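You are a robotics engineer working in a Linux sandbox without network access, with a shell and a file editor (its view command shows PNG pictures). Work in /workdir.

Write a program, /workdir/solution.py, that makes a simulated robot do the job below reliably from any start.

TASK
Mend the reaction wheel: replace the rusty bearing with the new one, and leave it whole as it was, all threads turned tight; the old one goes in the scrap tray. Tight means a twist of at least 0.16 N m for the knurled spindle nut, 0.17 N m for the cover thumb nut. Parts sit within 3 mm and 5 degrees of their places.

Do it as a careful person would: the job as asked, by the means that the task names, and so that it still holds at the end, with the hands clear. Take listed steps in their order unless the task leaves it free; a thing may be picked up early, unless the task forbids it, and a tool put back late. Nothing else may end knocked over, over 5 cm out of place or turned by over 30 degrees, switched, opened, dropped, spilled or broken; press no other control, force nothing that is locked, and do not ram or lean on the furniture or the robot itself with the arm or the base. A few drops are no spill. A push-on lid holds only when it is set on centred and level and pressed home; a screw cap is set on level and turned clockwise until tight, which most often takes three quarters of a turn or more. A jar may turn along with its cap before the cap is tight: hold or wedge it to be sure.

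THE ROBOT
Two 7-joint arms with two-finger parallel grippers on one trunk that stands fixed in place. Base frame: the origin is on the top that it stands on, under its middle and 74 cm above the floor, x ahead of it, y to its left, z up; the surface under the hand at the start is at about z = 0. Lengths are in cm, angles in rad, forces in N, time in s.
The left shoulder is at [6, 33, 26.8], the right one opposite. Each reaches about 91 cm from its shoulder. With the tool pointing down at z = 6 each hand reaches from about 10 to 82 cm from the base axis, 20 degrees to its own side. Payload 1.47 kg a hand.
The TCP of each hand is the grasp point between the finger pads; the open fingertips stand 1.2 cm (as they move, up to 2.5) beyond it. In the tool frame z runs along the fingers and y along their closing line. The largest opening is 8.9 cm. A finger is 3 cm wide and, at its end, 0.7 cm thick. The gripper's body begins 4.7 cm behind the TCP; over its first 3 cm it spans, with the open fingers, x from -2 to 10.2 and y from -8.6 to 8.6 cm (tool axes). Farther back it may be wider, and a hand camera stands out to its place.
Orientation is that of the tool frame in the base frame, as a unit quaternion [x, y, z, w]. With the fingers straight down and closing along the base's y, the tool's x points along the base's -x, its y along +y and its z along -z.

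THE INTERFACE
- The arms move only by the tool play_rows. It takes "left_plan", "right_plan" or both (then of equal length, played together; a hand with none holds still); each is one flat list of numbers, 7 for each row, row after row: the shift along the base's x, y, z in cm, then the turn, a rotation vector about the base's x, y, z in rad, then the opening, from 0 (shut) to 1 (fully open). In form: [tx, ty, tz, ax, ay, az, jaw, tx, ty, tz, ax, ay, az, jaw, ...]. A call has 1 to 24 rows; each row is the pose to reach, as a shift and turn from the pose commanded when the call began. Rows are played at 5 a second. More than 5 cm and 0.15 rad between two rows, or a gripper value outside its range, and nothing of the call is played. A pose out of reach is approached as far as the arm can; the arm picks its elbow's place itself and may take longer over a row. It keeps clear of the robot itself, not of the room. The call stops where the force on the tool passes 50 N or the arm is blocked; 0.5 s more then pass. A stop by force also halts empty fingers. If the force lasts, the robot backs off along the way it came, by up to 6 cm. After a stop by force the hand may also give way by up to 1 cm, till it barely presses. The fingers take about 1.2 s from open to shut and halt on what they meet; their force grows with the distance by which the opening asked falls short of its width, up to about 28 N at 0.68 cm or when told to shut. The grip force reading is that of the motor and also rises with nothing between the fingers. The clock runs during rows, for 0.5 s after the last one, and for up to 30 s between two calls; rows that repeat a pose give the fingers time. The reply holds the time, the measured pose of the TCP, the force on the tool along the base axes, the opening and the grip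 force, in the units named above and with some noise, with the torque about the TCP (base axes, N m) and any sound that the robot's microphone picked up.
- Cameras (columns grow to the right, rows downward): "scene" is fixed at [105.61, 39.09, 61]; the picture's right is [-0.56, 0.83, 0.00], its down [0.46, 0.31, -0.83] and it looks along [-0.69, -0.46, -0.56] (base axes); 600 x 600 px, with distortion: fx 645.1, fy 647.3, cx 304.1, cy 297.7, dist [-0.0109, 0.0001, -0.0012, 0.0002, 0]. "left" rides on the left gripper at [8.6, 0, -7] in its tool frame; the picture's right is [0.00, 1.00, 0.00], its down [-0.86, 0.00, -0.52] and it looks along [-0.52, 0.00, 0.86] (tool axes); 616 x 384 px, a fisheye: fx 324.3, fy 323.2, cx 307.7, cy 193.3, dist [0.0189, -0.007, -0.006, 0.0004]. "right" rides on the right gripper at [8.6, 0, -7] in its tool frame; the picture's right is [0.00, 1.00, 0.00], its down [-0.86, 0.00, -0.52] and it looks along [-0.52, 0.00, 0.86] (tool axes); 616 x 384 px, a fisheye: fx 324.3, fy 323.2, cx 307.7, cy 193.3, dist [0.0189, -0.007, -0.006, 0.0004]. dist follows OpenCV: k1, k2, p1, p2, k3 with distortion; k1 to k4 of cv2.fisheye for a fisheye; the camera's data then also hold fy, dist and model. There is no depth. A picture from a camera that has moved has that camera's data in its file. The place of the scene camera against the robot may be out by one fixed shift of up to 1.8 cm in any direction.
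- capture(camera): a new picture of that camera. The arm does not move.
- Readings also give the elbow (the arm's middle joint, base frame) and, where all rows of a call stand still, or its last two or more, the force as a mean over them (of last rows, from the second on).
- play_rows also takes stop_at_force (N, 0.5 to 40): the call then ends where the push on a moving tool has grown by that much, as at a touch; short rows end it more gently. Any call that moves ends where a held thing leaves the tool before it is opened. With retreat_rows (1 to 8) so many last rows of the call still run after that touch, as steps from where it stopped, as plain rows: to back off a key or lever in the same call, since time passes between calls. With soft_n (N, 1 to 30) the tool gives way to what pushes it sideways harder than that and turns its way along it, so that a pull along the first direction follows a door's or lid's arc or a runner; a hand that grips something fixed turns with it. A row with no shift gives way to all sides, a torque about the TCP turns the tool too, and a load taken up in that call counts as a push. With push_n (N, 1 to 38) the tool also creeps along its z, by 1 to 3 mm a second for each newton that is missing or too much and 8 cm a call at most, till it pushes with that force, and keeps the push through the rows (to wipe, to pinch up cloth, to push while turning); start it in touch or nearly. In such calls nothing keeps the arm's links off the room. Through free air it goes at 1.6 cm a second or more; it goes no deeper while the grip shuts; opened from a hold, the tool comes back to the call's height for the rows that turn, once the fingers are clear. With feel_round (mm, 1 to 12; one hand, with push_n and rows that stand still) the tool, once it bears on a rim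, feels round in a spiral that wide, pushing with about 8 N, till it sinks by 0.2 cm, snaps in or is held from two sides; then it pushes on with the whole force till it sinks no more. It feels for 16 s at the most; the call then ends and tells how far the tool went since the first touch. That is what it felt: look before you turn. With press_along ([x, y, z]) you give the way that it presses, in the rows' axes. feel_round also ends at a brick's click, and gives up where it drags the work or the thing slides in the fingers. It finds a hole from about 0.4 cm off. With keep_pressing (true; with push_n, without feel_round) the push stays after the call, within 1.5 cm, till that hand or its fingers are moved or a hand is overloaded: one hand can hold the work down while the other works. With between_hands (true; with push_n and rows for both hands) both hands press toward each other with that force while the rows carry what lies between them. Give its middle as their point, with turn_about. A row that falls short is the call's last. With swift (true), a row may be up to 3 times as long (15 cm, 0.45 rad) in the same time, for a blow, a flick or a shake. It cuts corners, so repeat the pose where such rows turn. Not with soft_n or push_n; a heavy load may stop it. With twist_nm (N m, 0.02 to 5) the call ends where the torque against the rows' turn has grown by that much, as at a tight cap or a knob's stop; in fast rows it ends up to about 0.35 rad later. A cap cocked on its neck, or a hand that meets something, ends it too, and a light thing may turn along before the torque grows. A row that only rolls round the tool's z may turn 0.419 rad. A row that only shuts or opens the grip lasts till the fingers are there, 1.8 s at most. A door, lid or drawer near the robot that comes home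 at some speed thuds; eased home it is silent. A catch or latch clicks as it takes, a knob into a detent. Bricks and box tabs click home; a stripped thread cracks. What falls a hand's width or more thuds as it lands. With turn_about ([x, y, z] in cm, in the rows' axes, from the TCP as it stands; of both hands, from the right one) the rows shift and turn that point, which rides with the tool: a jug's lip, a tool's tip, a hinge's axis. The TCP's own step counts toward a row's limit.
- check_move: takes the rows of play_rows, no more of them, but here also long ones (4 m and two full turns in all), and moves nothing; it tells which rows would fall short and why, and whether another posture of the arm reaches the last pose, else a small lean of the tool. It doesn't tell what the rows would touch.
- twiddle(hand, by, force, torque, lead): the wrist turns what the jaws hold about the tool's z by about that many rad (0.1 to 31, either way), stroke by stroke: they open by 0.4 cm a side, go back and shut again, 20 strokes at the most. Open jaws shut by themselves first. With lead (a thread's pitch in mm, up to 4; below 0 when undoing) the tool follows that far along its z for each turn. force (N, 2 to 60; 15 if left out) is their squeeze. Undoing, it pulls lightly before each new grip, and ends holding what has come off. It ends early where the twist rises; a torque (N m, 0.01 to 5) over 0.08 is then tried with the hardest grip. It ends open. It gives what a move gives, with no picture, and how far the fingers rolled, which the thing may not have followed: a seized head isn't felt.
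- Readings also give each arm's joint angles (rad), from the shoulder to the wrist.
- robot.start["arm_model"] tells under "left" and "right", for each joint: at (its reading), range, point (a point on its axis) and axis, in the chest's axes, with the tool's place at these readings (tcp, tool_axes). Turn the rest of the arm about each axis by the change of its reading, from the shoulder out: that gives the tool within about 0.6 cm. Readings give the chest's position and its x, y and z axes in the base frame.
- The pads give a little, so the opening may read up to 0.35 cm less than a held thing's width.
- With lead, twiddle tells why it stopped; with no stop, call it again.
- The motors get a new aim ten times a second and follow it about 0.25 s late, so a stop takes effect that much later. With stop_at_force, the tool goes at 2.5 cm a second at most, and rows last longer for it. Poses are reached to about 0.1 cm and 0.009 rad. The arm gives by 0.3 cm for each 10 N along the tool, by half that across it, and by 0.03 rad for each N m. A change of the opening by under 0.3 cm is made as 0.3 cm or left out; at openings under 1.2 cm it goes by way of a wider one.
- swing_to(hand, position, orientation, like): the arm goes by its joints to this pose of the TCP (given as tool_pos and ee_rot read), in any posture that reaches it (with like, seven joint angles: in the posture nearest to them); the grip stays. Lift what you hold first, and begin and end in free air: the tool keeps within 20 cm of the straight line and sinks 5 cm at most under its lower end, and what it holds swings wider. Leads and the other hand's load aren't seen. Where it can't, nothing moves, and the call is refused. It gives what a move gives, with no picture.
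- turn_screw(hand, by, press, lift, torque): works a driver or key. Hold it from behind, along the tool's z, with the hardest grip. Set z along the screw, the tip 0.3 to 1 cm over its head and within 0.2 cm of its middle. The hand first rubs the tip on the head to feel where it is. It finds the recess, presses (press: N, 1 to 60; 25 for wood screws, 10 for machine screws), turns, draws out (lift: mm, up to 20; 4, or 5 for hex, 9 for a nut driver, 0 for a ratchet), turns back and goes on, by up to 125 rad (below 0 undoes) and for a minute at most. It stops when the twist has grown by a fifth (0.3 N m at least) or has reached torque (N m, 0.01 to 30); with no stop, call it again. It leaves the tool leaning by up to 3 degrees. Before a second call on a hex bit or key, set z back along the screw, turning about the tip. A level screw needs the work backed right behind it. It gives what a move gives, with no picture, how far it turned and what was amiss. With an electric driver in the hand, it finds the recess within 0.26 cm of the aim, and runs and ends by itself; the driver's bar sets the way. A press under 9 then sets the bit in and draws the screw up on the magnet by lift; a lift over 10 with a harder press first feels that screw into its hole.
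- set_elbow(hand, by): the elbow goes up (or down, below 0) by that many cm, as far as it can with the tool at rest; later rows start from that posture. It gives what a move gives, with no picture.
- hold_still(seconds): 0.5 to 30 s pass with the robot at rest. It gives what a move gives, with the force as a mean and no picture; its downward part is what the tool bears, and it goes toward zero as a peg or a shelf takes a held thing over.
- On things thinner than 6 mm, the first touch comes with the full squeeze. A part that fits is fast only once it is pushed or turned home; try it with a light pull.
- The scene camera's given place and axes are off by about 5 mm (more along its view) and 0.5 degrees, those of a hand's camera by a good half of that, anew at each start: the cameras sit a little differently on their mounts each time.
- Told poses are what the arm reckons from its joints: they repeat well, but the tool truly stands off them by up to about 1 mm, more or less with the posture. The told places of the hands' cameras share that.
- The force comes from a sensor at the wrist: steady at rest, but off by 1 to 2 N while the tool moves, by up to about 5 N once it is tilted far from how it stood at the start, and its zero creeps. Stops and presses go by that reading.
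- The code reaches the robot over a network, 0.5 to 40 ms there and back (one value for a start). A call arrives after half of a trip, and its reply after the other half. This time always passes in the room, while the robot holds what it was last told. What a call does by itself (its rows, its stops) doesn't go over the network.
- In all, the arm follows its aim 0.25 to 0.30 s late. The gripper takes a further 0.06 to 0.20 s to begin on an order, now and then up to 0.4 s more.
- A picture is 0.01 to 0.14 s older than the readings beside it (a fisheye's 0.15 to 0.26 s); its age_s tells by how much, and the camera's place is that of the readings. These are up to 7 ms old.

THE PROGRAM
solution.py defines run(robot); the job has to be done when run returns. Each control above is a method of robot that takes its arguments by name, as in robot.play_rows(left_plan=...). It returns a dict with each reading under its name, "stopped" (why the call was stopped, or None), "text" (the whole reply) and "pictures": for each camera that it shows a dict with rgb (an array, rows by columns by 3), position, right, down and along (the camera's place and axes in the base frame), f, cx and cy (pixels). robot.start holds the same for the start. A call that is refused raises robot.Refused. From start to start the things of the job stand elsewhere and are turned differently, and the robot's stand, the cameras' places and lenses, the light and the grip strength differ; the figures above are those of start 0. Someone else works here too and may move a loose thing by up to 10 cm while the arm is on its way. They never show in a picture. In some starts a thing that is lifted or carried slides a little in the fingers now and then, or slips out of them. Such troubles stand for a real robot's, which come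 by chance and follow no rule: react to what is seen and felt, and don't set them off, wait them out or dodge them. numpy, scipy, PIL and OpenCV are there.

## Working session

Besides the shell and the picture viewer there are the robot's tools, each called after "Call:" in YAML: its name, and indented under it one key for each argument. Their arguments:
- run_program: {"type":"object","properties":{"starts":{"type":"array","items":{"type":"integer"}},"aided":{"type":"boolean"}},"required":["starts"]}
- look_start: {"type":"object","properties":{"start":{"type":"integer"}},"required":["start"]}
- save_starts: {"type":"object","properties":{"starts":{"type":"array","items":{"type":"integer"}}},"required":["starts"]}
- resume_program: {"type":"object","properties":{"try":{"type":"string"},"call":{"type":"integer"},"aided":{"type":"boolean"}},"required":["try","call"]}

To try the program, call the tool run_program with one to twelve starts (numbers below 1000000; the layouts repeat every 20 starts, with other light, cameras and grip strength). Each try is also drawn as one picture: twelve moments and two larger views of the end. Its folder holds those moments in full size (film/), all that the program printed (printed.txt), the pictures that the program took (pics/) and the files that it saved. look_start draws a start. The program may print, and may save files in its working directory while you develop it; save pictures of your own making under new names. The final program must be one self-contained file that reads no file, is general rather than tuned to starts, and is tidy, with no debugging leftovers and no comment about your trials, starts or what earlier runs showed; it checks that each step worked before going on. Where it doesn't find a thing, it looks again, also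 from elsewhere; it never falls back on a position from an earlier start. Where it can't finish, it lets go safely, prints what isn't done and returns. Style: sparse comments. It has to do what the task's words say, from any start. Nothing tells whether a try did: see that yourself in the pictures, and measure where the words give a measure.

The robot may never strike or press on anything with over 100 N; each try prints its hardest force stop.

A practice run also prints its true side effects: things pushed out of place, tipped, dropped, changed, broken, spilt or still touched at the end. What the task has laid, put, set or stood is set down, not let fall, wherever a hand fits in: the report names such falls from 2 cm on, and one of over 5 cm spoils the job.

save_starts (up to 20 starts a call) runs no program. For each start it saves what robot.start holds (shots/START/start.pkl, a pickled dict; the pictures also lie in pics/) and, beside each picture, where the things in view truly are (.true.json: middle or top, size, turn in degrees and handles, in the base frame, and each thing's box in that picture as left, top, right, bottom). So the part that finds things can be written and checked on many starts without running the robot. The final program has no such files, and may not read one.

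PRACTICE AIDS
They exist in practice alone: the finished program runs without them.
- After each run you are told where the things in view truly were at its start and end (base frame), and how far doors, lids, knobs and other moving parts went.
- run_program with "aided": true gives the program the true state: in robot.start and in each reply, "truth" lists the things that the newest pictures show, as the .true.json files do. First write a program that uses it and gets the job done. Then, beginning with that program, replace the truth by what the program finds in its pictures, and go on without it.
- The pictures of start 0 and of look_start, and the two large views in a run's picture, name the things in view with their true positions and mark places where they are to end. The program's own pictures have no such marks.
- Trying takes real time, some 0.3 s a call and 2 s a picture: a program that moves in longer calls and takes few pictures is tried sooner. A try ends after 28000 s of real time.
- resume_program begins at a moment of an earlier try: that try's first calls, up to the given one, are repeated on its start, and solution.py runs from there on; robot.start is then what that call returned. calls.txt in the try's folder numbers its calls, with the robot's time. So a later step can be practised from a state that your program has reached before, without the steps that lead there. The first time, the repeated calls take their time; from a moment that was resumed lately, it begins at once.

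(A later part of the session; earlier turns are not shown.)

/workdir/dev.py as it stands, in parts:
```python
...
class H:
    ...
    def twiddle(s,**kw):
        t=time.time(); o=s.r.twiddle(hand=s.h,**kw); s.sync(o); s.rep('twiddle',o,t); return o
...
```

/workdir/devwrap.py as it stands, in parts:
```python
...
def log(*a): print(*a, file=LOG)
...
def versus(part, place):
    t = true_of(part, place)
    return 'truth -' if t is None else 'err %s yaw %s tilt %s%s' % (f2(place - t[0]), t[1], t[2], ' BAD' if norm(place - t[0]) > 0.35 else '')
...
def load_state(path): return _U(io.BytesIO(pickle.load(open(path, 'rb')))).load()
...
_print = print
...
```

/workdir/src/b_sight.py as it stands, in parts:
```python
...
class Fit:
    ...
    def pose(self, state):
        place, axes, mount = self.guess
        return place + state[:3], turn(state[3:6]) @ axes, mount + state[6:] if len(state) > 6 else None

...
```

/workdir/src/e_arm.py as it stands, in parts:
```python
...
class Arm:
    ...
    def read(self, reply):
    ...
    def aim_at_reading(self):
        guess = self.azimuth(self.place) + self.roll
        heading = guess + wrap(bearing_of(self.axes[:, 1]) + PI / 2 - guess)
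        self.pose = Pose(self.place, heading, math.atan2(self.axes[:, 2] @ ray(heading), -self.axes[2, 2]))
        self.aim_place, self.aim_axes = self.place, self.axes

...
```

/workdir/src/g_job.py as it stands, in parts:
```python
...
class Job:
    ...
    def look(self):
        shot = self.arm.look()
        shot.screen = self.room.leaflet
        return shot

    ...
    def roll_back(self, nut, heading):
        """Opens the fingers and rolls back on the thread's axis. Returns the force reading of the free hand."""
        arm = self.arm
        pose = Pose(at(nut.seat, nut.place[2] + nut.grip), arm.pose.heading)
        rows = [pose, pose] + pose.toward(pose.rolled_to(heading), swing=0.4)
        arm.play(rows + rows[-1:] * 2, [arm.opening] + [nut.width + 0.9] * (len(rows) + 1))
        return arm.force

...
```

```bash
cd /workdir && cat build.py devwrap.py probe.py lg.sh; cat vd.py; ls runs | tail -30
```

```text
import sys,glob
mode=sys.argv[1] if len(sys.argv)>1 else 'dev'
parts=[open(f).read().strip('\n') for f in sorted(glob.glob('/workdir/src/[a-z]_*.py'))]
text='\n\n\n'.join(parts)+'\n'
if mode!='final':
    text+='\n\n'+open('/workdir/devwrap.py').read()
    for extra in sys.argv[2:]: text+='\n\n'+open(extra).read()
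open('/workdir/solution.py','w').write(text)
compile(text,'solution.py','exec'); print(mode,len(text.splitlines()),'lines')
# ---------------- development harness ----------------
import sys, time, pickle, traceback, os
np.set_printoptions(precision=2, suppress=True, linewidth=200)
LOG = open('log.txt', 'w', buffering=1)
def log(*a): print(*a, file=LOG)
def f2(v, n=2): return '[' + ' '.join('%.*f' % (n, x) for x in v) + ']'
JOB = [None]; SHOTS = []; TRUTH = [None]
TNAME = {'thumb nut': 'thumb nut', 'spindle nut': 'spindle nut', 'cover': 'wheel cover', 'flywheel': 'flywheel', 'new bearing': 'new bearing', 'rusty bearing': 'rusty'}
def true_of(part, near):
    c = [t for t in TRUTH[0] or [] if TNAME[part.name] in t['name'] and 'centre' in t]
    if not c: return None
    t = min(c, key=lambda t: norm(np.array(t['centre']) - near))
    return np.array([*t['centre'][:2], t['foot_top_z'][0]]), t['yaw'], t['tilt']
def versus(part, place):
    t = true_of(part, place)
    return 'truth -' if t is None else 'err %s yaw %s tilt %s%s' % (f2(place - t[0]), t[1], t[2], ' BAD' if norm(place - t[0]) > 0.35 else '')
class Proxy:
    def __init__(s, robot):
        s._r, s.start, s.Refused, s.n, s.t0, s.seen = robot, robot.start, robot.Refused, 0, time.time(), set()
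    def __getattr__(s, name):
        def call(**kw):
            s.n += 1
            who = '<'.join(f.name for f in traceback.extract_stack()[-2::-1] if not f.name.startswith('_') and f.name not in ('play', 'go', 'hold', 'rest', 'look', 'run', 'real_run', '_run_code', '_run_module', '_run_module_code', 'run_path', 'main', 'play_together', 'persist', '<module>', 'inner', '<genexpr>', '<listcomp>'))[:30]
            try: o = getattr(s._r, name)(**kw)
            except s.Refused as e:
                log(s.n, name, who, 'REFUSED', str(e)[:300]); raise
            if name == 'check_move':
                if 'fall short' in o['text']: log(s.n, 'check', who, o['text'][:260].replace('\n', ' '))
                return o
            hands = [h for h in ('left', 'right') if h + '_plan' in kw or h == kw.get('hand') or name == 'hold_still' and h == JOB[0].arm.name]
            opts = {k: v for k, v in kw.items() if not k.endswith('_plan') and k not in ('camera', 'hand', 'seconds')}
            for h in hands:
                R = Rotation.from_quat(o[h + '_ee_rot']).as_matrix()
                log(s.n, '%.0f' % o['time_s'], h[0], who, len(kw.get(h + '_plan', ())) // 7 or name[:4], ' '.join('%s=%s' % (k[:5], v) for k, v in opts.items()), f2(o[h + '_tool_pos']), 'h%.2f' % bearing_of(R[:, 0]),
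                    'l%.3f' % math.acos(min(1, -R[2, 2])), 'F' + f2(o.get(h + '_mean force', o[h + '_wrist_force']), 1), 'T' + f2(o[h + '_wrist_torque']), 'w%.2f' % o[h + '_grip_width'],
                    'j%.2f' % o[h + '_joint angles'][6], 'e%d' % o[h + '_elbow'][2], 'STOP ' + o['stopped'][:60] if o['stopped'] else '', 'REACH' if 'out of reach' in o['text'] else '',
                    {k: str(v)[:160] for k, v in o.items() if not k.startswith(('left', 'right', 'chest', 'stop')) and k not in ('time_s', 'truth', 'pictures', 'text')} or '')
            kind = (name, tuple(sorted(opts)), (o['stopped'] or '')[:25])
            if kind not in s.seen and name != 'capture':
                s.seen.add(kind); open('texts.txt', 'a').write('== %d %s\n%s\n' % (s.n, kind, o['text']))
            if name == 'capture':
                TRUTH[0] = o.get('truth'); h = kw['camera']; job = JOB[0]
                if h != 'scene':
                    arm = job.arms[h == 'right']; place, axes = arm.place, arm.axes
                    SHOTS.append(dict(n=s.n, k=len(SHOTS), who=who, hand=h, place=place, axes=axes, width=arm.width, mount=arm.mount.copy(), truth=TRUTH[0],
                                      load=arm.load and (arm.load.part.name, arm.load.offset.copy(), arm.load.axes.copy()),
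                                      parts=[(p.name, None if p.place is None else p.place.copy(), p.axes.copy(), p.seated) for p in job.room.parts],
                                      eye=np.array(o['pictures'][h]['position'])))
                    pickle.dump(SHOTS, open('shots.pkl', 'wb'))
                    if arm.load and TRUTH[0]: log('   held', arm.load.part.name, 'offset', f2(arm.load.offset), versus(arm.load.part, place + axes @ arm.load.offset))
            return o
        return call
def spy(cls, name, after=None, before=None):
    real = getattr(cls, name)
    def inner(self, *a, **k):
        if before: before(self, *a, **k)
        out = real(self, *a, **k)
        if after: after(self, out, *a, **k)
        return out
    setattr(cls, name, inner)
spy(Job, '__init__', lambda s, out, *a: JOB.__setitem__(0, s))
spy(Job, 'sight', lambda s, fit, part, shots, near, span, *a, **k: log('   sight', part.name, 'shot', len(SHOTS) - 1, 'span', span, *(('at', f2(fit.place), 'yaw %.1f sup %.2f n %d' % (math.degrees(fit.yaw), fit.support, fit.count), versus(part, fit.place)) if fit else ('NONE', versus(part, np.array(near, float))))))
spy(Job, 'check_load', lambda s, ok: log('   check_load', ok, 'shot', len(SHOTS) - 1, f2(s.arm.load.offset), 'lean %.3f' % s.arm.load.lean, versus(s.arm.load.part, s.arm.place + s.arm.axes @ s.arm.load.offset)))
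spy(Job, 'check_seat', lambda s, out, part: log('   seat ok', part.name, versus(part, part.seat)))
spy(Job, 'calibrate', lambda s, out, *a: log('   calibrated', s.arm.name, f2(s.arm.mount, 3), 'wheel', f2(s.room.wheel), '%.1f' % math.degrees(s.room.wheel_yaw), versus(s.cover, s.cover.seat)))
spy(Job, 'survey', lambda s, out: log('   survey tray', s.room.tray, 'new', s.new.place, 'leaflet', s.room.leaflet and (s.room.leaflet.foot, s.room.leaflet.back), 'merits', [round(s.merit(a), 2) for a in s.arms]))
def _save(s, step, part):
    log('=== STEP', step.__name__, part.name, 'call', s.robot.n, 'real %.0f cpu %.0f' % (time.time() - s.robot.t0, time.process_time()))
    r = s.robot; s.robot = None
    for a in s.arms: a.robot = None
    try: pickle.dump(_plain(s), open('state_%d.pkl' % r.n, 'wb'))
    except Exception as e: log('no pickle', repr(e))
    s.robot = r
    for a in s.arms: a.robot = r
import io
class _P(pickle.Pickler):
    def persistent_id(self, o): return o.__name__ if isinstance(o, type) and globals().get(o.__name__) is o and o.__module__ == __name__ else None
    def reducer_override(self, o):
        if type(o).__module__ == __name__ and not isinstance(o, type) and not callable(o): return (object.__new__, (type(o),), o.__dict__)
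        return NotImplemented
class _U(pickle.Unpickler):
    def persistent_load(self, name): return globals()[name]
def _plain(o):
    b = io.BytesIO(); _P(b).dump(o); return b.getvalue()
def load_state(path): return _U(io.BytesIO(pickle.load(open(path, 'rb')))).load()
spy(Job, 'persist', None, _save)
_print = print
def print(*a, **k):
    _print(*a, **k)
    if 'file' not in k: _print('!!!', *a, file=LOG)
real_run = run
def run(robot):
    p = Proxy(robot)
    try: real_run(p)
    except Exception:
        log(traceback.format_exc()); _print(traceback.format_exc()[-300:])
    log('END calls', p.n, 'real %.0f cpu %.0f' % (time.time() - p.t0, time.process_time()))
_screw_on = Job.screw_on
def screw_on_probe(self, nut):
    _screw_on(self, nut)
    if getattr(nut, 'probed', False) or abs(self.robot.start['left_tool_pos'][0] - 34.41) > 0.02: return
    nut.probed = True; arm = self.arm
    log('PROBE', nut.name)
    self.come_down(Pose(at(nut.seat, nut.seat_z + nut.grip), arm.pose.heading), nut); self.regrip(nut)
    for k in range(22):
        arm.play([arm.pose.rolled_to(arm.pose.heading + 0.025)] * 2)
        if k % 3 == 0: self.look(); log('   yaw', versus(nut, nut.seat))
    self.let_go(1.2); _screw_on(self, nut)
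Job.screw_on = screw_on_probe
#!/bin/bash
# lg.sh run from to : compact log lines
awk -v a=$2 -v b=$3 '/^[0-9]/{n=$1} n>=a&&n<=b' runs/$1/log.txt | sed -E 's/ STOP stopped in row ([0-9]+) \([a-z]+ hand\): the / STOP\1 /; s/ +/ /g; s/<[a-z_<]*//' | cut -c1-${4:-150}
# offline helpers for vision work
import glob, json, os, sys, time, pickle
for _f in sorted(glob.glob('/workdir/src/[a-d]_*.py')): exec(compile(open(_f).read(),_f,'exec'))
from PIL import Image, ImageDraw
np.set_printoptions(precision=3,suppress=True,linewidth=170)
_o=pickle.load(open('/workdir/shots/0/start.pkl','rb')); _p=_o['pictures']['left']
_Rt=Rotation.from_quat(_o['left_ee_rot']).as_matrix()
CAM_AX=np.array([[0,1,0],[-0.8572,0,-0.515],[-0.515,0,0.8572]]); CAM_P=np.round((np.array(_p['position'])-_o['left_tool_pos'])@_Rt,2)
def shot(path,mount=None,width=8.88):
    d=json.load(open(path.replace('.png','.json'))); d['rgb']=np.array(Image.open(path).convert('RGB'))
    A=np.array([d['right'],d['down'],d['along']]); Rt=A.T@CAM_AX
    s=Shot(d,np.array(d['position'])-Rt@CAM_P,Rt,width,np.zeros(6) if mount is None else mount); s.path=path
    return s
def draw(s,things=(),mask=False,scale=2,crop=None,text=''):
    im=s.rgb.copy()
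    if mask:
        X,Y=np.meshgrid(np.arange(-60,60,0.25),np.arange(-60,60,0.25)); P=np.stack([X+s.eye[0],Y+s.eye[1],0*X+s.eye[2]-30],-1)
        uv=s.project(P); ok=s.shows(P,uv); ins=(uv[...,0]>4)&(uv[...,0]<610)&(uv[...,1]>4)&(uv[...,1]<379)
        q=uv[ins&~ok].round().astype(int); im[q[:,1],q[:,0],1]=160
    im=Image.fromarray(im).resize((616*scale,384*scale),Image.BICUBIC); D=ImageDraw.Draw(im); allp=[]
    for shape,place,axes in things:
        loc,w=shape.edges((s.eye-place)@axes); P=place+loc@axes.T; uv=s.project(P); ok=s.shows(P,uv)
        for u,v in (uv[ok]+0.5)*scale: D.ellipse([u-1,v-1,u+0.5,v+0.5],fill=(0,255,0)); allp.append((u,v))
    if crop and allp:
        c=(np.min(allp,0)+np.max(allp,0))/2; im=im.crop((int(c[0]-crop/2),int(c[1]-crop/2),int(c[0]+crop/2),int(c[1]+crop/2)))
    ImageDraw.Draw(im).text((3,3),text or '/'.join(s.path.split('/')[-3::2]),fill=(255,255,0))
    return im
def sheet(ims,cols=3,out='/workdir/v/a.png'):
    w=max(i.width for i in ims);h=max(i.height for i in ims); W=Image.new('RGB',(w*cols,h*((len(ims)+cols-1)//cols)))
    for k,i in enumerate(ims): W.paste(i,((k%cols)*w,(k//cols)*h))
    W.save(out)
def surveys():
    for d in sorted(glob.glob('/workdir/runs/01[45]_start*'),key=lambda d:int(d.split('start')[-1])):
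        T=json.load(open(d+'/truth.json')); T.setdefault('scrap tray',[dict(centre=[*T['scrap'][0]['top'][:2],1.3],yaw=T['scrap'][0]['yaw'])] if 'scrap' in T else [dict(centre=[76,-8.7,1.3],yaw=0)]); T.setdefault('leaflet',[dict(centre=[-19.1,-4,13.3],yaw=90)]); M={'left':np.zeros(6),'right':np.zeros(6)}
        F=[f for f in sorted(glob.glob(d+'/pics/*t.png'))]
        S=[shot(f,M[f.split('_')[-1][:-4]]) for f in F]
        yield int(d.split('start')[-1]),T,S[:10],S[10:]
def load_run(d):
    M=pickle.load(open(f'/workdir/runs/{d}/shots.pkl','rb')); out=[]
    files={int(f.split('/')[-1].split('_')[0]):f for f in glob.glob(f'/workdir/runs/{d}/pics/*t.png')}
    eyes={k:np.array(json.load(open(f.replace('.png','.json')))['position']) for k,f in files.items()}; used=set([0])
    for m in M:
        k=min((k for k in files if k not in used and norm(eyes[k]-m['eye'])<1e-6),default=None)
        if k is None: out.append(None); continue
        used.add(k); f=files[k]
        p=json.load(open(f.replace('.png','.json'))); p['rgb']=np.array(Image.open(f).convert('RGB'))
        s=Shot(p,m['place'],m['axes'],m['width'],M[-1]['mount'] if m['hand']==M[-1]['hand'] else m['mount']); s.path=f; s.meta=m; out.append(s)
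    return out
KIND={c.name:c for c in (ThumbNut,SpindleNut,Cover,Flywheel,NewBearing,OldBearing)}
TNAME = {'thumb nut': 'thumb nut', 'spindle nut': 'spindle nut', 'cover': 'wheel cover', 'flywheel': 'flywheel', 'new bearing': 'new bearing', 'rusty bearing': 'rusty'}
def true_parts(s):
    for t in s.meta['truth'] or []:
        for k,n in TNAME.items():
            if n in t['name'] and 'centre' in t: yield KIND[k],np.array([*t['centre'][:2],t['foot_top_z'][0]]),about_z(math.radians(t['yaw'])),t
015_start14
015_start15
015_start16
015_start17
015_start18
015_start4
015_start5
015_start6
015_start8
016_start1
016_start12
017_start1
017_start12
018_start0
018_start1
018_start12
019_start0
019_start10
019_start11
019_start13
019_start14
019_start2
019_start3
019_start4
019_start5
019_start6
019_start7
019_start9
020_start7
021_start7
```

```bash
cd /workdir && grep -n "=== STEP\|PROBE\|END" runs/019_start0/log.txt; ls runs/019_start0 runs/019_start6; tail -3 runs/019_start0/calls.txt; grep -n "=== STEP\|END" runs/019_start6/log.txt; cat runs/019_start6/printed.txt | tail -20
```

```text
38:=== STEP put_aside thumb nut call 54 real 80 cpu 9
76:=== STEP put_aside thumb nut call 96 real 186 cpu 10
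114:=== STEP put_aside cover call 138 real 303 cpu 10
135:=== STEP put_aside spindle nut call 161 real 331 cpu 11
172:=== STEP put_aside flywheel call 202 real 413 cpu 12
192:=== STEP scrap rusty bearing call 224 real 441 cpu 12
211:=== STEP put_on new bearing call 248 real 475 cpu 15
234:=== STEP put_on flywheel call 273 real 513 cpu 15
258:=== STEP put_on spindle nut call 299 real 549 cpu 16
310:PROBE spindle nut
374:=== STEP put_on cover call 422 real 726 cpu 17
398:=== STEP put_on thumb nut call 448 real 750 cpu 17
470:PROBE thumb nut
530:=== STEP put_on thumb nut call 593 real 966 cpu 19
586:PROBE thumb nut
650:END calls 720 real 1146 cpu 20
runs/019_start0:
calls.txt
film
film.png
log.txt
pics
printed.txt
shots.pkl
solution.py
state_138.pkl
state_161.pkl
state_202.pkl
state_224.pkl
state_248.pkl
state_273.pkl
state_299.pkl
state_422.pkl
state_448.pkl
state_54.pkl
state_593.pkl
state_96.pkl
texts.txt

runs/019_start6:
calls.txt
film
film.png
log.txt
pics
printed.txt
shots.pkl
solution.py
state_139.pkl
state_162.pkl
state_203.pkl
state_224.pkl
state_249.pkl
state_277.pkl
state_306.pkl
state_396.pkl
state_426.pkl
state_487.pkl
state_54.pkl
state_95.pkl
texts.txt
718 1103.2 s capture
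719 1103.2 s check_move
720 1108.2 s play_rows
38:=== STEP put_aside thumb nut call 54 real 85 cpu 11
75:=== STEP put_aside thumb nut call 95 real 191 cpu 11
115:=== STEP put_aside cover call 139 real 303 cpu 12
136:=== STEP put_aside spindle nut call 162 real 335 cpu 12
173:=== STEP put_aside flywheel call 203 real 422 cpu 13
192:=== STEP scrap rusty bearing call 224 real 456 cpu 14
212:=== STEP put_on new bearing call 249 real 491 cpu 15
238:=== STEP put_on flywheel call 277 real 536 cpu 16
265:=== STEP put_on spindle nut call 306 real 575 cpu 16
346:=== STEP put_on cover call 396 real 727 cpu 17
374:=== STEP put_on thumb nut call 426 real 768 cpu 18
431:=== STEP put_on thumb nut call 487 real 892 cpu 19
489:END calls 549 real 1014 cpu 19
the spindle nut shifted in the fingers; trying again
The wheel is mended and the rusty bearing lies in the tray.
```

```bash
cd /workdir && grep -l twiddle runs/*/calls.txt | head; grep -h -A12 "twist_nm" runs/019_start6/texts.txt | cut -c1-260 | head -60
```

```text
runs/003_start12/calls.txt
runs/004_start12/calls.txt
runs/005_start12/calls.txt
runs/006_start12/calls.txt
runs/007_start12/calls.txt
runs/008_start12/calls.txt
runs/009_start12/calls.txt
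runs/010_start12/calls.txt
runs/011_start12/calls.txt
runs/012_start12/calls.txt
== 360 ('play_rows', ('push_n', 'twist_nm'), '')
time_s: 578.4
left_tool_pos: [33.17, 17.09, 9.67]
left_ee_rot: [-0.028, 1.0, 0.001, 0.002]
left_wrist_force: [2.0, 3.1, 2.2]
left_wrist_torque: [0.07, -0.21, 0.03]
left_grip_width: 2.81
left_gripper_force: 27.8
left_joint angles: [-1.326, 1.002, 1.847, 2.672, -1.068, 1.185, -1.758]
left_elbow: [16.69, 55.01, 43.79]
right_tool_pos: [28.93, -52.38, 38.02]
right_ee_rot: [0.939, -0.343, 0.001, -0.001]
right_wrist_force: [-0.2, -0.1, 0.4]
--
== 365 ('play_rows', ('twist_nm',), '')
time_s: 589.5
left_tool_pos: [33.13, 17.11, 9.6]
left_ee_rot: [-0.024, 1.0, 0.0, 0.0]
left_wrist_force: [3.4, 2.5, 0.0]
left_wrist_torque: [0.14, -0.25, 0.02]
left_grip_width: 2.71
left_gripper_force: 27.4
left_joint angles: [-1.325, 1.007, 1.843, 2.674, -1.072, 1.187, -1.766]
left_elbow: [16.8, 55.1, 43.71]
right_tool_pos: [28.93, -52.38, 38.01]
right_ee_rot: [0.939, -0.344, 0.001, -0.001]
right_wrist_force: [-0.5, -0.2, 0.5]
--
== 386 ('play_rows', ('twist_nm',), 'stopped in row 4 (left ha')
time_s: 648.5
left_tool_pos: [32.95, 16.97, 8.98]
left_ee_rot: [0.929, 0.37, 0.003, -0.001]
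left_wrist_force: [0.0, -0.7, -0.1]
left_wrist_torque: [-0.08, -0.07, -0.06]
left_grip_width: 2.71
left_gripper_force: 27.4
left_joint angles: [-1.81, 0.398, 2.29, 2.758, -0.475, 0.709, 1.651]
left_elbow: [7.92, 41.91, 55.2]
right_tool_pos: [28.93, -52.38, 38.01]
right_ee_rot: [0.939, -0.344, 0.001, -0.001]
right_wrist_force: [-0.3, 0.0, 0.7]
--
== 389 ('play_rows', ('twist_nm',), 'stopped in row 3 (left ha')
time_s: 653.7
left_tool_pos: [33.08, 17.12, 8.95]
left_ee_rot: [0.992, -0.123, 0.0, -0.001]
left_wrist_force: [0.2, 0.9, 0.8]
left_wrist_torque: [-0.05, 0.02, -0.26]
left_grip_width: 2.71
left_gripper_force: 27.8
left_joint angles: [-1.635, 0.492, 2.098, 2.738, -0.628, 0.771, 0.752]
left_elbow: [9.79, 44.78, 53.9]
right_tool_pos: [28.93, -52.38, 38.02]
right_ee_rot: [0.939, -0.344, 0.001, -0.001]
right_wrist_force: [-0.3, 0.1, 0.7]
--
== 477 ('play_rows', ('twist_nm',), 'stopped in row 5 (left ha')
time_s: 808.5
left_tool_pos: [28.11, 12.31, 8.48]
left_ee_rot: [0.999, -0.044, 0.003, 0.0]
```

```bash
cd /workdir && ./lg.sh 019_start0 500 593 170; cat runs/019_start0/printed.txt | tail; sed -n 470,490p runs/019_start0/calls.txt
```

```text
500 779 l regrip 2 [62.36 3.86 9.07] h1.86 l0.003 F[-0.2 0.1 0.1] T[0.02 0.06 0.02] w2.33 j2.15 e45 
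501 782 l screw_on 12 twist=0.1 [62.28 3.75 8.97] h-2.75 l0.000 F[-3.6 -0.9 0.3] T[0.06 0.04 0.02] w2.33 j-2.08 e44 
502 786 l roll_back 16 [62.41 3.86 8.91] h1.86 l0.003 F[0.3 0.2 -0.1] T[0.01 0.03 0.00] w3.25 j2.15 e44 
503 787 l regrip 2 [62.38 3.84 8.94] h1.86 l0.002 F[-1.4 -0.2 0.5] T[0.03 0.07 0.01] w2.35 j2.15 e44 
504 790 l screw_on 12 twist=0.1 [62.34 3.78 8.83] h-2.75 l0.004 F[-2.3 -1.3 0.5] T[-0.01 0.10 0.02] w2.35 j-2.08 e45 
505 794 l roll_back 16 [62.41 3.90 8.88] h1.85 l0.006 F[0.2 -0.2 0.0] T[0.06 0.02 0.00] w3.25 j2.13 e44 
506 796 l regrip 2 [62.37 3.89 8.89] h1.85 l0.006 F[-1.4 -0.4 0.3] T[0.06 0.10 -0.01] w2.40 j2.13 e44 
507 798 l screw_on 12 twist=0.1 [62.29 3.77 8.78] h-2.75 l0.002 F[-3.9 -1.4 0.4] T[0.05 0.04 0.02] w2.40 j-2.09 e45 
508 803 l roll_back 16 [62.45 3.90 8.79] h1.85 l0.003 F[0.2 -0.1 -0.3] T[0.06 0.01 0.00] w3.27 j2.14 e45 
509 804 l regrip 2 [62.38 3.83 8.81] h1.85 l0.004 F[-2.0 0.1 0.5] T[-0.02 0.03 -0.01] w2.35 j2.14 e45 
510 807 l screw_on 12 twist=0.1 [62.35 3.78 8.70] h-2.75 l0.003 F[-3.2 -1.8 -0.1] T[-0.03 -0.02 0.02] w2.35 j-2.08 e45 
511 811 l roll_back 16 [62.37 3.89 8.77] h1.85 l0.007 F[0.5 0.1 0.0] T[0.00 0.07 -0.01] w3.25 j2.13 e45 
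512 813 l regrip 2 [62.33 3.88 8.77] h1.85 l0.007 F[-0.5 0.0 0.4] T[-0.02 0.13 0.01] w2.33 j2.13 e44 
513 816 l screw_on 12 twist=0.1 [62.29 3.77 8.66] h-2.75 l0.006 F[-3.9 -1.2 0.1] T[0.01 -0.01 -0.02] w2.33 j-2.08 e45 
514 820 l roll_back 16 [62.42 3.89 8.70] h1.85 l0.003 F[0.1 0.3 0.4] T[-0.01 -0.02 0.00] w3.20 j2.13 e44 
515 821 l regrip 2 [62.38 3.87 8.70] h1.85 l0.004 F[-1.2 0.0 0.6] T[-0.04 0.03 0.01] w2.35 j2.13 e44 
516 824 l screw_on 12 twist=0.1 [62.28 3.76 8.60] h-2.75 l0.003 F[-1.7 -2.8 0.3] T[0.11 0.00 0.01] w2.35 j-2.08 e44 
517 828 l roll_back 16 [62.40 3.92 8.65] h1.85 l0.006 F[0.1 0.4 0.2] T[-0.01 0.01 -0.01] w3.25 j2.14 e45 
518 829 l regrip 2 [62.36 3.90 8.65] h1.85 l0.006 F[-0.9 0.1 0.4] T[0.02 0.04 -0.03] w2.35 j2.14 e45 
519 833 l screw_on 12 twist=0.1 [62.26 3.78 8.53] h-2.75 l0.002 F[-2.0 -1.6 0.2] T[-0.04 0.02 0.03] w2.35 j-2.08 e44 
520 837 l roll_back 16 [62.40 3.88 8.57] h1.86 l0.006 F[0.1 0.1 0.1] T[0.01 0.03 0.00] w3.25 j2.14 e44 
521 838 l regrip 2 [62.35 3.86 8.58] h1.86 l0.004 F[-0.8 0.1 0.5] T[0.00 0.10 0.01] w2.40 j2.14 e44 
522 840 l screw_on 12 twist=0.1 [62.48 3.91 8.52] h0.78 l0.002 F[0.6 0.3 0.1] T[-0.01 0.04 -0.05] w2.33 j1.15 e45 STOP5 torque grew by the amount 
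523 842 l roll_back 6 [62.33 3.78 8.64] h0.15 l0.002 F[0.2 -0.1 0.1] T[-0.02 0.01 0.00] w3.20 j0.59 e45 
524 843 l regrip 2 [62.33 3.80 8.64] h0.15 l0.003 F[0.1 0.3 -0.1] T[0.03 0.03 0.00] w2.35 j0.59 e45 
525 848 l tighten 23 twist=0.27 [62.32 3.82 8.63] h-0.29 l0.003 F[-0.6 0.3 0.0] T[-0.03 0.04 -0.02] w2.35 j0.18 e45 STOP12 torque grew by the amount 
526 851 l roll_back 6 [62.42 3.81 8.50] h0.16 l0.000 F[0.3 -0.0 0.3] T[0.02 0.06 0.00] w3.25 j0.59 e45 
527 852 l regrip 2 [62.39 3.80 8.60] h0.16 l0.000 F[0.7 -0.1 0.3] T[0.06 0.03 0.01] w2.35 j0.59 e45 
528 853 l tighten 23 twist=0.27 [62.39 3.80 8.59] h0.13 l0.002 F[0.0 0.3 0.2] T[0.02 -0.01 -0.09] w2.35 j0.57 e45 STOP3 torque grew by the amount 
529 854 l set_opening 1 [62.39 3.80 8.60] h0.14 l0.002 F[0.3 0.1 0.0] T[0.01 0.05 0.01] w3.55 j0.57 e45 
530 856 l let_go 7 [62.39 3.81 15.62] h0.14 l0.002 F[-0.0 0.1 0.1] T[0.01 0.02 0.00] w3.55 j0.58 e47 
PROBE thumb nut
531 857 l settle 3 [62.37 3.81 10.71] h0.14 l0.002 F[0.1 -0.1 0.0] T[0.03 0.02 0.00] w3.55 j0.57 e46 
532 859 l feel_to 5 stop_=7 [62.38 3.86 8.54] h0.14 l0.003 F[0.0 -0.2 0.2] T[0.03 0.01 0.00] w3.55 j0.57 e45 
533 860 l regrip 2 [62.38 3.81 8.56] h0.14 l0.002 F[0.4 -1.0 0.1] T[0.04 -0.01 -0.02] w2.35 j0.57 e45 
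534 861 l screw_on_probe 2 [62.38 3.81 8.54] h0.16 l0.003 F[-0.3 -0.3 0.6] T[0.00 -0.02 -0.08] w2.35 j0.60 e45 
535 862 l screw_on_probe hold [62.37 3.78 8.52] h0.16 l0.003 F[0.2 -0.5 0.5] T[-0.04 -0.03 -0.03] w2.35 j0.60 e45 
 yaw err [0.08 0.13 0.00] yaw 1.0 tilt 0
537 863 l screw_on_probe 2 [62.37 3.78 8.51] h0.18 l0.003 F[-0.2 -0.1 0.3] T[0.02 0.03 -0.09] w2.35 j0.62 e45 
538 864 l screw_on_probe 2 [62.37 3.78 8.50] h0.21 l0.003 F[0.3 -0.8 0.0] T[0.12 -0.03 -0.12] w2.35 j0.64 e45 
539 865 l screw_on_probe 2 [62.36 3.78 8.50] h0.23 l0.004 F[1.5 -1.2 0.2] T[0.07 -0.04 -0.14] w2.33 j0.66 e45 
540 866 l screw_on_probe hold [62.36 3.78 8.50] h0.23 l0.004 F[0.2 -0.6 0.2] T[0.16 0.10 0.00] w2.33 j0.67 e45 
 yaw err [0.08 0.13 0.00] yaw 2.0 tilt 0
542 867 l screw_on_probe 2 [62.37 3.78 8.50] h0.25 l0.003 F[-2.3 -0.6 0.0] T[-0.06 0.03 -0.11] w2.33 j0.68 e45 
543 869 l screw_on_probe 2 [62.38 3.78 8.50] h0.29 l0.002 F[1.6 -1.8 0.1] T[0.16 0.00 -0.06] w2.33 j0.71 e45 
544 870 l screw_on_probe 2 [62.38 3.78 8.50] h0.31 l0.002 F[0.9 -0.9 0.0] T[0.19 0.14 -0.08] w2.33 j0.73 e45 
545 871 l screw_on_probe hold [62.38 3.78 8.50] h0.31 l0.002 F[0.9 -0.9 -0.1] T[-0.08 0.00 -0.03] w2.33 j0.73 e45 
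 yaw err [0.08 0.13 0.00] yaw 4.0 tilt 0
547 872 l screw_on_probe 2 [62.38 3.78 8.50] h0.33 l0.002 F[0.9 -0.4 -1.2] T[-0.03 -0.14 -0.07] w2.33 j0.75 e45 
548 874 l screw_on_probe 2 [62.38 3.78 8.50] h0.35 l0.002 F[1.9 -0.4 -3.1] T[-0.14 -0.02 -0.07] w2.33 j0.78 e45 
549 874 l screw_on_probe 2 [62.38 3.78 8.50] h0.38 l0.003 F[3.3 -1.5 -4.9] T[0.12 -0.01 -0.11] w2.33 j0.80 e45 
550 875 l screw_on_probe hold [62.38 3.78 8.50] h0.38 l0.004 F[1.8 -0.8 -3.6] T[0.00 -0.02 0.00] w2.33 j0.80 e45 
 yaw err [0.08 0.13 0.00] yaw 7.0 tilt 0
552 876 l screw_on_probe 2 [62.38 3.78 8.50] h0.41 l0.004 F[2.3 -1.0 -5.1] T[-0.07 -0.04 -0.13] w2.33 j0.82 e45 
553 877 l screw_on_probe 2 [62.38 3.78 8.50] h0.43 l0.004 F[0.8 -0.7 -3.1] T[0.14 0.16 -0.10] w2.33 j0.84 e45 
554 878 l screw_on_probe 2 [62.38 3.78 8.50] h0.46 l0.004 F[-0.7 -0.6 -2.5] T[0.15 -0.07 -0.07] w2.33 j0.87 e45 
555 879 l screw_on_probe hold [62.38 3.78 8.50] h0.46 l0.004 F[0.8 -0.9 -3.6] T[0.07 0.00 0.01] w2.33 j0.87 e45 
 yaw err [0.08 0.13 0.00] yaw 11.0 tilt 0
557 880 l screw_on_probe 2 [62.38 3.78 8.50] h0.48 l0.004 F[-0.4 -0.1 -0.6] T[0.07 0.11 -0.06] w2.33 j0.89 e45 
558 881 l screw_on_probe 2 [62.38 3.78 8.50] h0.51 l0.004 F[0.3 -0.3 -0.9] T[0.08 0.08 -0.10] w2.33 j0.92 e45 
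559 882 l screw_on_probe 2 [62.38 3.78 8.50] h0.53 l0.006 F[1.4 -0.5 -1.4] T[0.08 0.07 -0.08] w2.33 j0.94 e45 
560 883 l screw_on_probe hold [62.38 3.78 8.50] h0.54 l0.006 F[0.8 -0.3 -1.1] T[0.10 0.00 -0.04] w2.33 j0.94 e45 
 yaw err [0.08 0.13 0.00] yaw 16.0 tilt 0
562 884 l screw_on_probe 2 [62.38 3.78 8.50] h0.56 l0.004 F[-0.4 0.2 -0.2] T[0.05 0.03 -0.09] w2.33 j0.96 e45 
563 885 l screw_on_probe 2 [62.37 3.77 8.51] h0.58 l0.000 F[0.7 -0.4 -0.9] T[-0.02 0.05 -0.05] w2.33 j0.99 e45 
564 886 l screw_on_probe 2 [62.37 3.77 8.51] h0.61 l0.000 F[0.9 -0.6 -0.6] T[0.00 0.04 -0.02] w2.33 j1.01 e45 
565 887 l screw_on_probe hold [62.37 3.77 8.51] h0.61 l0.000 F[0.5 -0.4 -0.6] T[0.05 -0.04 -0.03] w2.33 j1.01 e45 
 yaw err [0.08 0.13 0.00] yaw 20.0 tilt 0
567 888 l screw_on_probe 2 [62.37 3.77 8.51] h0.63 l0.000 F[0.7 -1.1 -0.9] T[0.06 0.01 -0.07] w2.33 j1.03 e45 
568 889 l screw_on_probe 2 [62.37 3.77 8.51] h0.66 l0.000 F[0.8 -0.5 -0.9] T[-0.01 0.05 -0.02] w2.33 j1.06 e45 
569 890 l screw_on_probe 2 [62.37 3.77 8.51] h0.68 l0.002 F[0.9 -0.6 -1.2] T[0.07 0.04 -0.03] w2.33 j1.08 e45 
570 891 l screw_on_probe hold [62.37 3.77 8.51] h0.69 l0.000 F[0.9 -0.6 -1.2] T[0.05 0.04 -0.03] w2.33 j1.08 e45 
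 yaw err [0.08 0.13 0.00] yaw 24.0 tilt 0
572 893 l set_opening 1 [62.34 3.86 8.56] h0.69 l0.002 F[0.2 -0.0 -1.0] T[0.01 0.06 0.00] w3.52 j1.08 e45 
573 895 l let_go 7 [62.41 3.83 15.55] h0.69 l0.002 F[0.0 0.0 -0.1] T[0.02 -0.01 -0.01] w3.52 j1.09 e47 
576 897 l travel 8 [62.39 3.81 12.54] h-0.48 l0.004 F[0.3 -0.1 -0.3] T[0.02 0.03 0.00] w3.52 j0.01 e46 
579 898 l settle 2 [62.41 3.86 10.69] h-0.48 l0.004 F[-0.2 0.2 -0.2] T[-0.01 -0.03 0.00] w3.52 j0.01 e46 
580 899 l feel_to 5 stop_=7 [62.39 3.87 8.57] h-0.48 l0.004 F[-0.1 0.4 0.0] T[-0.05 -0.01 0.00] w3.52 j0.01 e45 
581 902 l roll_back 10 [62.40 3.85 8.55] h1.81 l0.000 F[0.1 0.1 0.2] T[0.01 -0.03 0.00] w3.20 j2.09 e44 
582 904 l regrip 2 [62.37 3.85 8.55] h1.81 l0.000 F[-0.9 -0.0 0.3] T[-0.02 0.01 0.01] w2.35 j2.09 e44 
583 904 l screw_on 12 twist=0.1 [62.38 3.86 8.53] h1.59 l0.003 F[-1.7 1.0 0.4] T[0.04 -0.11 -0.06] w2.33 j1.90 e44 STOP3 torque grew by the amount 
584 907 l roll_back 8 [62.38 3.83 8.55] h0.11 l0.003 F[0.0 -0.3 0.1] T[0.05 0.01 0.00] w3.20 j0.55 e45 
585 908 l regrip 2 [62.38 3.80 8.53] h0.11 l0.003 F[0.4 -0.9 -0.0] T[0.00 -0.01 -0.02] w2.35 j0.55 e45 
586 913 l tighten 23 twist=0.27 [62.36 3.81 8.49] h-0.20 l0.002 F[0.9 0.4 0.1] T[-0.19 0.03 -0.09] w2.33 j0.26 e45 STOP9 torque grew by the amount 
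587 915 l roll_back 5 [62.39 3.80 8.54] h0.12 l0.003 F[-0.0 -0.2 -0.0] T[0.06 0.00 0.01] w3.20 j0.55 e45 
588 916 l regrip 2 [62.39 3.81 8.54] h0.12 l0.003 F[0.1 -0.1 -0.0] T[0.03 0.00 0.00] w2.40 j0.55 e45 
589 920 l tighten 23 twist=0.27 [62.36 3.81 8.48] h-0.24 l0.002 F[-0.4 -0.6 0.2] T[0.13 0.00 -0.15] w2.33 j0.23 e45 STOP10 torque grew by the amount 
590 921 l set_opening 1 [62.36 3.81 8.48] h-0.23 l0.002 F[0.1 -0.1 -0.1] T[0.02 0.00 0.01] w3.52 j0.24 e45 
591 923 l let_go 7 [62.36 3.86 15.47] h-0.23 l0.003 F[-0.1 -0.2 -0.0] T[0.07 0.00 0.00] w3.52 j0.24 e47 
592 924 l check_seat hold [62.35 3.86 15.45] h-0.23 l0.003 F[-0.0 -0.3 -0.2] T[0.06 -0.01 0.00] w3.52 j0.24 e47 
 seat ok thumb nut err [0.08 0.13 0.00] yaw 2.0 tilt 0
=== STEP put_on thumb nut call 593 real 966 cpu 19
the fingers missed the thumb nut; trying again
The wheel is mended and the rusty bearing lies in the tray.
470 736.3 s check_move
471 738.5 s play_rows
472 739.5 s hold_still
473 739.5 s capture
474 739.8 s check_move
475 739.9 s check_move
476 744.2 s play_rows
477 745.3 s play_rows
478 746.3 s hold_still
479 746.4 s capture
480 747.5 s play_rows
481 748.7 s play_rows
482 750.2 s play_rows
483 751.7 s play_rows
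484 753.0 s play_rows
485 753.0 s check_move
486 753.1 s check_move
487 756.8 s play_rows
488 756.8 s check_move
489 756.8 s check_move
490 761.4 s play_rows
```

```bash
cd /workdir && for r in 009 010 011 012; do grep -i -h -B1 -A2 "twiddle\|rolled" runs/${r}_start12/printed.txt | cut -c1-250 | head -14; echo ---; done
```

```text
---
---
---
---
```

```bash
cd /workdir && cat > x_tw.py <<'EOF'
def real_run(robot):
    job = Job(robot); arm = job.arm
    try:
        st = load_state('/workdir/runs/019_start0/state_448.pkl'); _print('state ok', st.room.wheel)
    except Exception as e: _print('state fail', repr(e)[:200])
    arm.opening = 0
    nut = job.thumb_nuts[0]; nut.seat = np.array([62.38, 3.82, 5.6]); nut.place = nut.seat
    def yaw(tag):
        arm.look(); log('   yaw', tag, versus(nut, nut.seat)); _print(tag, versus(nut, nut.seat)[-18:])
    job.roll_back(nut, arm.pose.heading - 0.6); yaw('seated')
    for tq in (0.12, 0.16, 0.2, 0.2, 0.25, 0.25, 0.3, 0.3, 0.35, 0.4, 0.5):
        o = robot.twiddle(hand='left', by=1.0, force=60, torque=tq, lead=1.0)
        arm.read(o); arm.aim_at_reading(); arm.opening = arm.width
        log([l for l in o['text'].split('\n') if not l.startswith(('left_', 'right_', 'chest', 'time'))])
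        yaw('tw %.2f' % tq)
EOF
python3 build.py dev x_tw.py
```

```text
dev 1760 lines
```

Call:
resume_program:
  try: "019_start0"
  call: 522
  aided: true

```text
start 0: the program ran to its end; ended at 1003 s after 36 calls; force stops 0; side effects: none; picture: runs/022_start0/film.png
truly, at the start (base frame, cm): new bearing middle [66.8, 2.5, 0.7], turned -43.0 degrees; domed wheel cover middle [55.5, 3.7, 6.9], turned -180.0 degrees; cover thumb nut middle [62.3, 3.7, 6.6], turned -180.0 degrees; cover thumb nut middle [48.7, 3.7, 6.6], turned -180.0 degrees; scrap top [29.2, -13.7, 0.4], turned -144.0 degrees; scrap tray middle [29.2, -13.7, 1.3], turned -144.0 degrees; leaflet middle [65.1, -21.0, 13.3], turned -167.0 degrees
truly, at the end (base frame, cm): domed wheel cover middle [55.6, 3.7, 6.9], turned -179.0 degrees; cover thumb nut middle [62.3, 3.7, 6.6], turned -11.0 degrees; cover thumb nut middle [55.5, 20.2, 1.0], turned -71.0 degrees; rusty bearing middle [29.1, -13.6, 1.1], turned 147.0 degrees; scrap top [29.2, -13.7, 0.4], turned -144.0 degrees; leaflet middle [65.1, -21.0, 13.3], turned -167.0 degrees; scrap tray middle [29.2, -13.7, 1.3], turned -144.0 degrees; wiring chart middle [55.5, -53.6, 13.3], turned 0.0 degrees
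state ok [55.58  3.81  0.  ]
seated 0] yaw 29.0 tilt 0
tw 0.12 0] yaw 10.0 tilt 0
tw 0.16 00] yaw 7.0 tilt 0
tw 0.20 00] yaw 6.0 tilt 0
tw 0.20 00] yaw 3.0 tilt 0
tw 0.25 0] yaw -1.0 tilt 0
tw 0.25 0] yaw -1.0 tilt 0
tw 0.30 0] yaw -6.0 tilt 0
tw 0.30 0] yaw -9.0 tilt 0
tw 0.35 ] yaw -10.0 tilt 0
tw 0.40 ] yaw -11.0 tilt 0
tw 0.50 ] yaw -11.0 tilt 0
```

```bash
cd /workdir && cut -c1-420 runs/022_start0/log.txt | grep -v hold_still | sed -E 's/ +/ /g' | grep -v " hold "
```

```text
1 842 l roll_back 6 [62.33 3.74 8.67] h0.18 l0.002 F[0.2 -0.1 0.2] T[0.00 0.03 0.00] w3.20 j0.61 e45 
 yaw seated err [0.08 0.12 0.00] yaw 29.0 tilt 0
4 856 l twid by=1.0 force=60 torqu=0.12 lead=1.0 [62.32 3.81 8.62] h-0.13 l0.004 F[0.3 -0.1 -0.1] T[0.04 0.06 0.00] w3.52 j0.33 e45 STOP the twist at the wrist rose to the torque asked for {'fingers rolled': '0.175', 'strokes': '2'}
['fingers rolled: 0.175', 'strokes: 2', 'stopped: the twist at the wrist rose to the torque asked for']
 yaw tw 0.12 err [0.08 0.12 0.00] yaw 10.0 tilt 0
7 870 l twid by=1.0 force=60 torqu=0.16 lead=1.0 [62.31 3.81 8.61] h-0.14 l0.002 F[-0.2 -0.2 -0.2] T[0.07 -0.04 0.00] w3.52 j0.32 e45 STOP the twist at the wrist rose to the torque asked for {'fingers rolled': '0.017', 'strokes': '2'}
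['fingers rolled: 0.017', 'strokes: 2', 'stopped: the twist at the wrist rose to the torque asked for']
 yaw tw 0.16 err [0.08 0.12 0.00] yaw 7.0 tilt 0
10 884 l twid by=1.0 force=60 torqu=0.2 lead=1.0 [62.31 3.81 8.60] h-0.15 l0.002 F[0.2 -0.2 -0.1] T[0.06 0.03 -0.01] w3.52 j0.31 e45 STOP the twist at the wrist rose to the torque asked for {'fingers rolled': '0.017', 'strokes': '2'}
['fingers rolled: 0.017', 'strokes: 2', 'stopped: the twist at the wrist rose to the torque asked for']
 yaw tw 0.20 err [0.08 0.12 0.00] yaw 6.0 tilt 0
13 898 l twid by=1.0 force=60 torqu=0.2 lead=1.0 [62.31 3.82 8.59] h-0.19 l0.002 F[0.1 -0.1 0.3] T[0.03 0.01 -0.01] w3.52 j0.28 e45 STOP the twist at the wrist rose to the torque asked for {'fingers rolled': '0.017', 'strokes': '2'}
['fingers rolled: 0.017', 'strokes: 2', 'stopped: the twist at the wrist rose to the torque asked for']
 yaw tw 0.20 err [0.08 0.12 0.00] yaw 3.0 tilt 0
16 912 l twid by=1.0 force=60 torqu=0.25 lead=1.0 [62.28 3.82 8.56] h-0.27 l0.002 F[-0.1 -0.0 0.0] T[0.03 -0.02 0.00] w3.52 j0.20 e45 STOP the twist at the wrist rose to the torque asked for {'fingers rolled': '0.017', 'strokes': '2'}
['fingers rolled: 0.017', 'strokes: 2', 'stopped: the twist at the wrist rose to the torque asked for']
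 yaw tw 0.25 err [0.08 0.12 0.00] yaw -1.0 tilt 0
19 926 l twid by=1.0 force=60 torqu=0.25 lead=1.0 [62.28 3.82 8.54] h-0.28 l0.002 F[0.1 -0.0 0.2] T[0.03 0.00 0.01] w3.52 j0.19 e45 STOP the twist at the wrist rose to the torque asked for {'fingers rolled': '0.017', 'strokes': '2'}
['fingers rolled: 0.017', 'strokes: 2', 'stopped: the twist at the wrist rose to the torque asked for']
 yaw tw 0.25 err [0.08 0.12 0.00] yaw -1.0 tilt 0
22 940 l twid by=1.0 force=60 torqu=0.3 lead=1.0 [62.31 3.83 8.50] h-0.37 l0.003 F[0.2 0.0 0.2] T[0.00 0.02 -0.01] w3.52 j0.12 e45 STOP the twist at the wrist rose to the torque asked for {'fingers rolled': '0.017', 'strokes': '2'}
['fingers rolled: 0.017', 'strokes: 2', 'stopped: the twist at the wrist rose to the torque asked for']
 yaw tw 0.30 err [0.08 0.12 0.00] yaw -6.0 tilt 0
25 958 l twid by=1.0 force=60 torqu=0.3 lead=1.0 [62.36 3.85 8.46] h-1.44 l0.003 F[0.2 0.2 -0.0] T[-0.02 0.02 0.01] w3.52 j-0.84 e45 {'fingers rolled': '0.995', 'strokes': '2'}
['fingers rolled: 0.995', 'strokes: 2']
 yaw tw 0.30 err [0.08 0.12 0.00] yaw -9.0 tilt 0
28 975 l twid by=1.0 force=60 torqu=0.35 lead=1.0 [62.43 3.83 8.38] h-2.49 l0.002 F[0.1 -0.1 0.1] T[0.03 -0.02 0.01] w3.52 j-1.80 e44 {'fingers rolled': '0.995', 'strokes': '2'}
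['fingers rolled: 0.995', 'strokes: 2']
 yaw tw 0.35 err [0.08 0.12 0.00] yaw -10.0 tilt 0
31 985 l twid by=1.0 force=60 torqu=0.4 lead=1.0 [62.41 3.80 8.39] h2.80 l0.006 F[0.0 -0.1 -0.3] T[0.01 -0.01 0.00] w3.52 j-2.72 e43 {'fingers rolled': '0.995', 'strokes': '1'}
['fingers rolled: 0.995', 'strokes: 1']
 yaw tw 0.40 err [0.08 0.12 0.00] yaw -11.0 tilt 0
34 1002 l twid by=1.0 force=60 torqu=0.5 lead=1.0 [62.40 3.77 8.41] h2.75 l0.008 F[0.0 -0.2 0.0] T[0.03 0.00 0.00] w3.52 j-2.76 e43 {'fingers rolled': '0.995', 'strokes': '1'}
['fingers rolled: 0.995', 'strokes: 1']
 yaw tw 0.50 err [0.08 0.12 0.00] yaw -11.0 tilt 0
END calls 36 real 219 cpu 1
```

```bash
cd /workdir && for r in runs/019_start* runs/018_start*; do echo -n "$r: "; grep -h "gripper_force" $r/texts.txt | awk '{print $2}' | sort -n | tail -1 | tr '\n' ' '; grep "seat ok \(thumb\|spindle\)" $r/log.txt | sed -E 's/.*seat ok (\w+).*yaw ([-0-9.]+).*/\1 \2/' | tr '\n' ' '; echo; done
```

```text
runs/019_start0: 28.5 spindle 32.0 thumb 2.0 thumb 11.0 
runs/019_start10: 28.0 
runs/019_start11: 28.4 spindle 82.0 thumb 54.0 thumb 56.0 
runs/019_start13: 28.3 
runs/019_start14: 28.3 spindle 39.0 
runs/019_start2: 28.6 spindle -145.0 thumb 172.0 
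runs/019_start3: 28.5 spindle 117.0 thumb 88.0 thumb 62.0 
runs/019_start4: 28.4 spindle 65.0 thumb 48.0 thumb 44.0 
runs/019_start5: 28.2 
runs/019_start6: 28.4 spindle 59.0 thumb 8.0 thumb 21.0 
runs/019_start7: 0.1 
runs/019_start9: 28.6 spindle 16.0 thumb 5.0 thumb 13.0 
runs/018_start0: 28.4 spindle 17.0 thumb 9.0 thumb 12.0 
runs/018_start1: 28.4 spindle 79.0 thumb 42.0 thumb 50.0 
runs/018_start12: 28.6 spindle 39.0 thumb 17.0 thumb 9.0 
```

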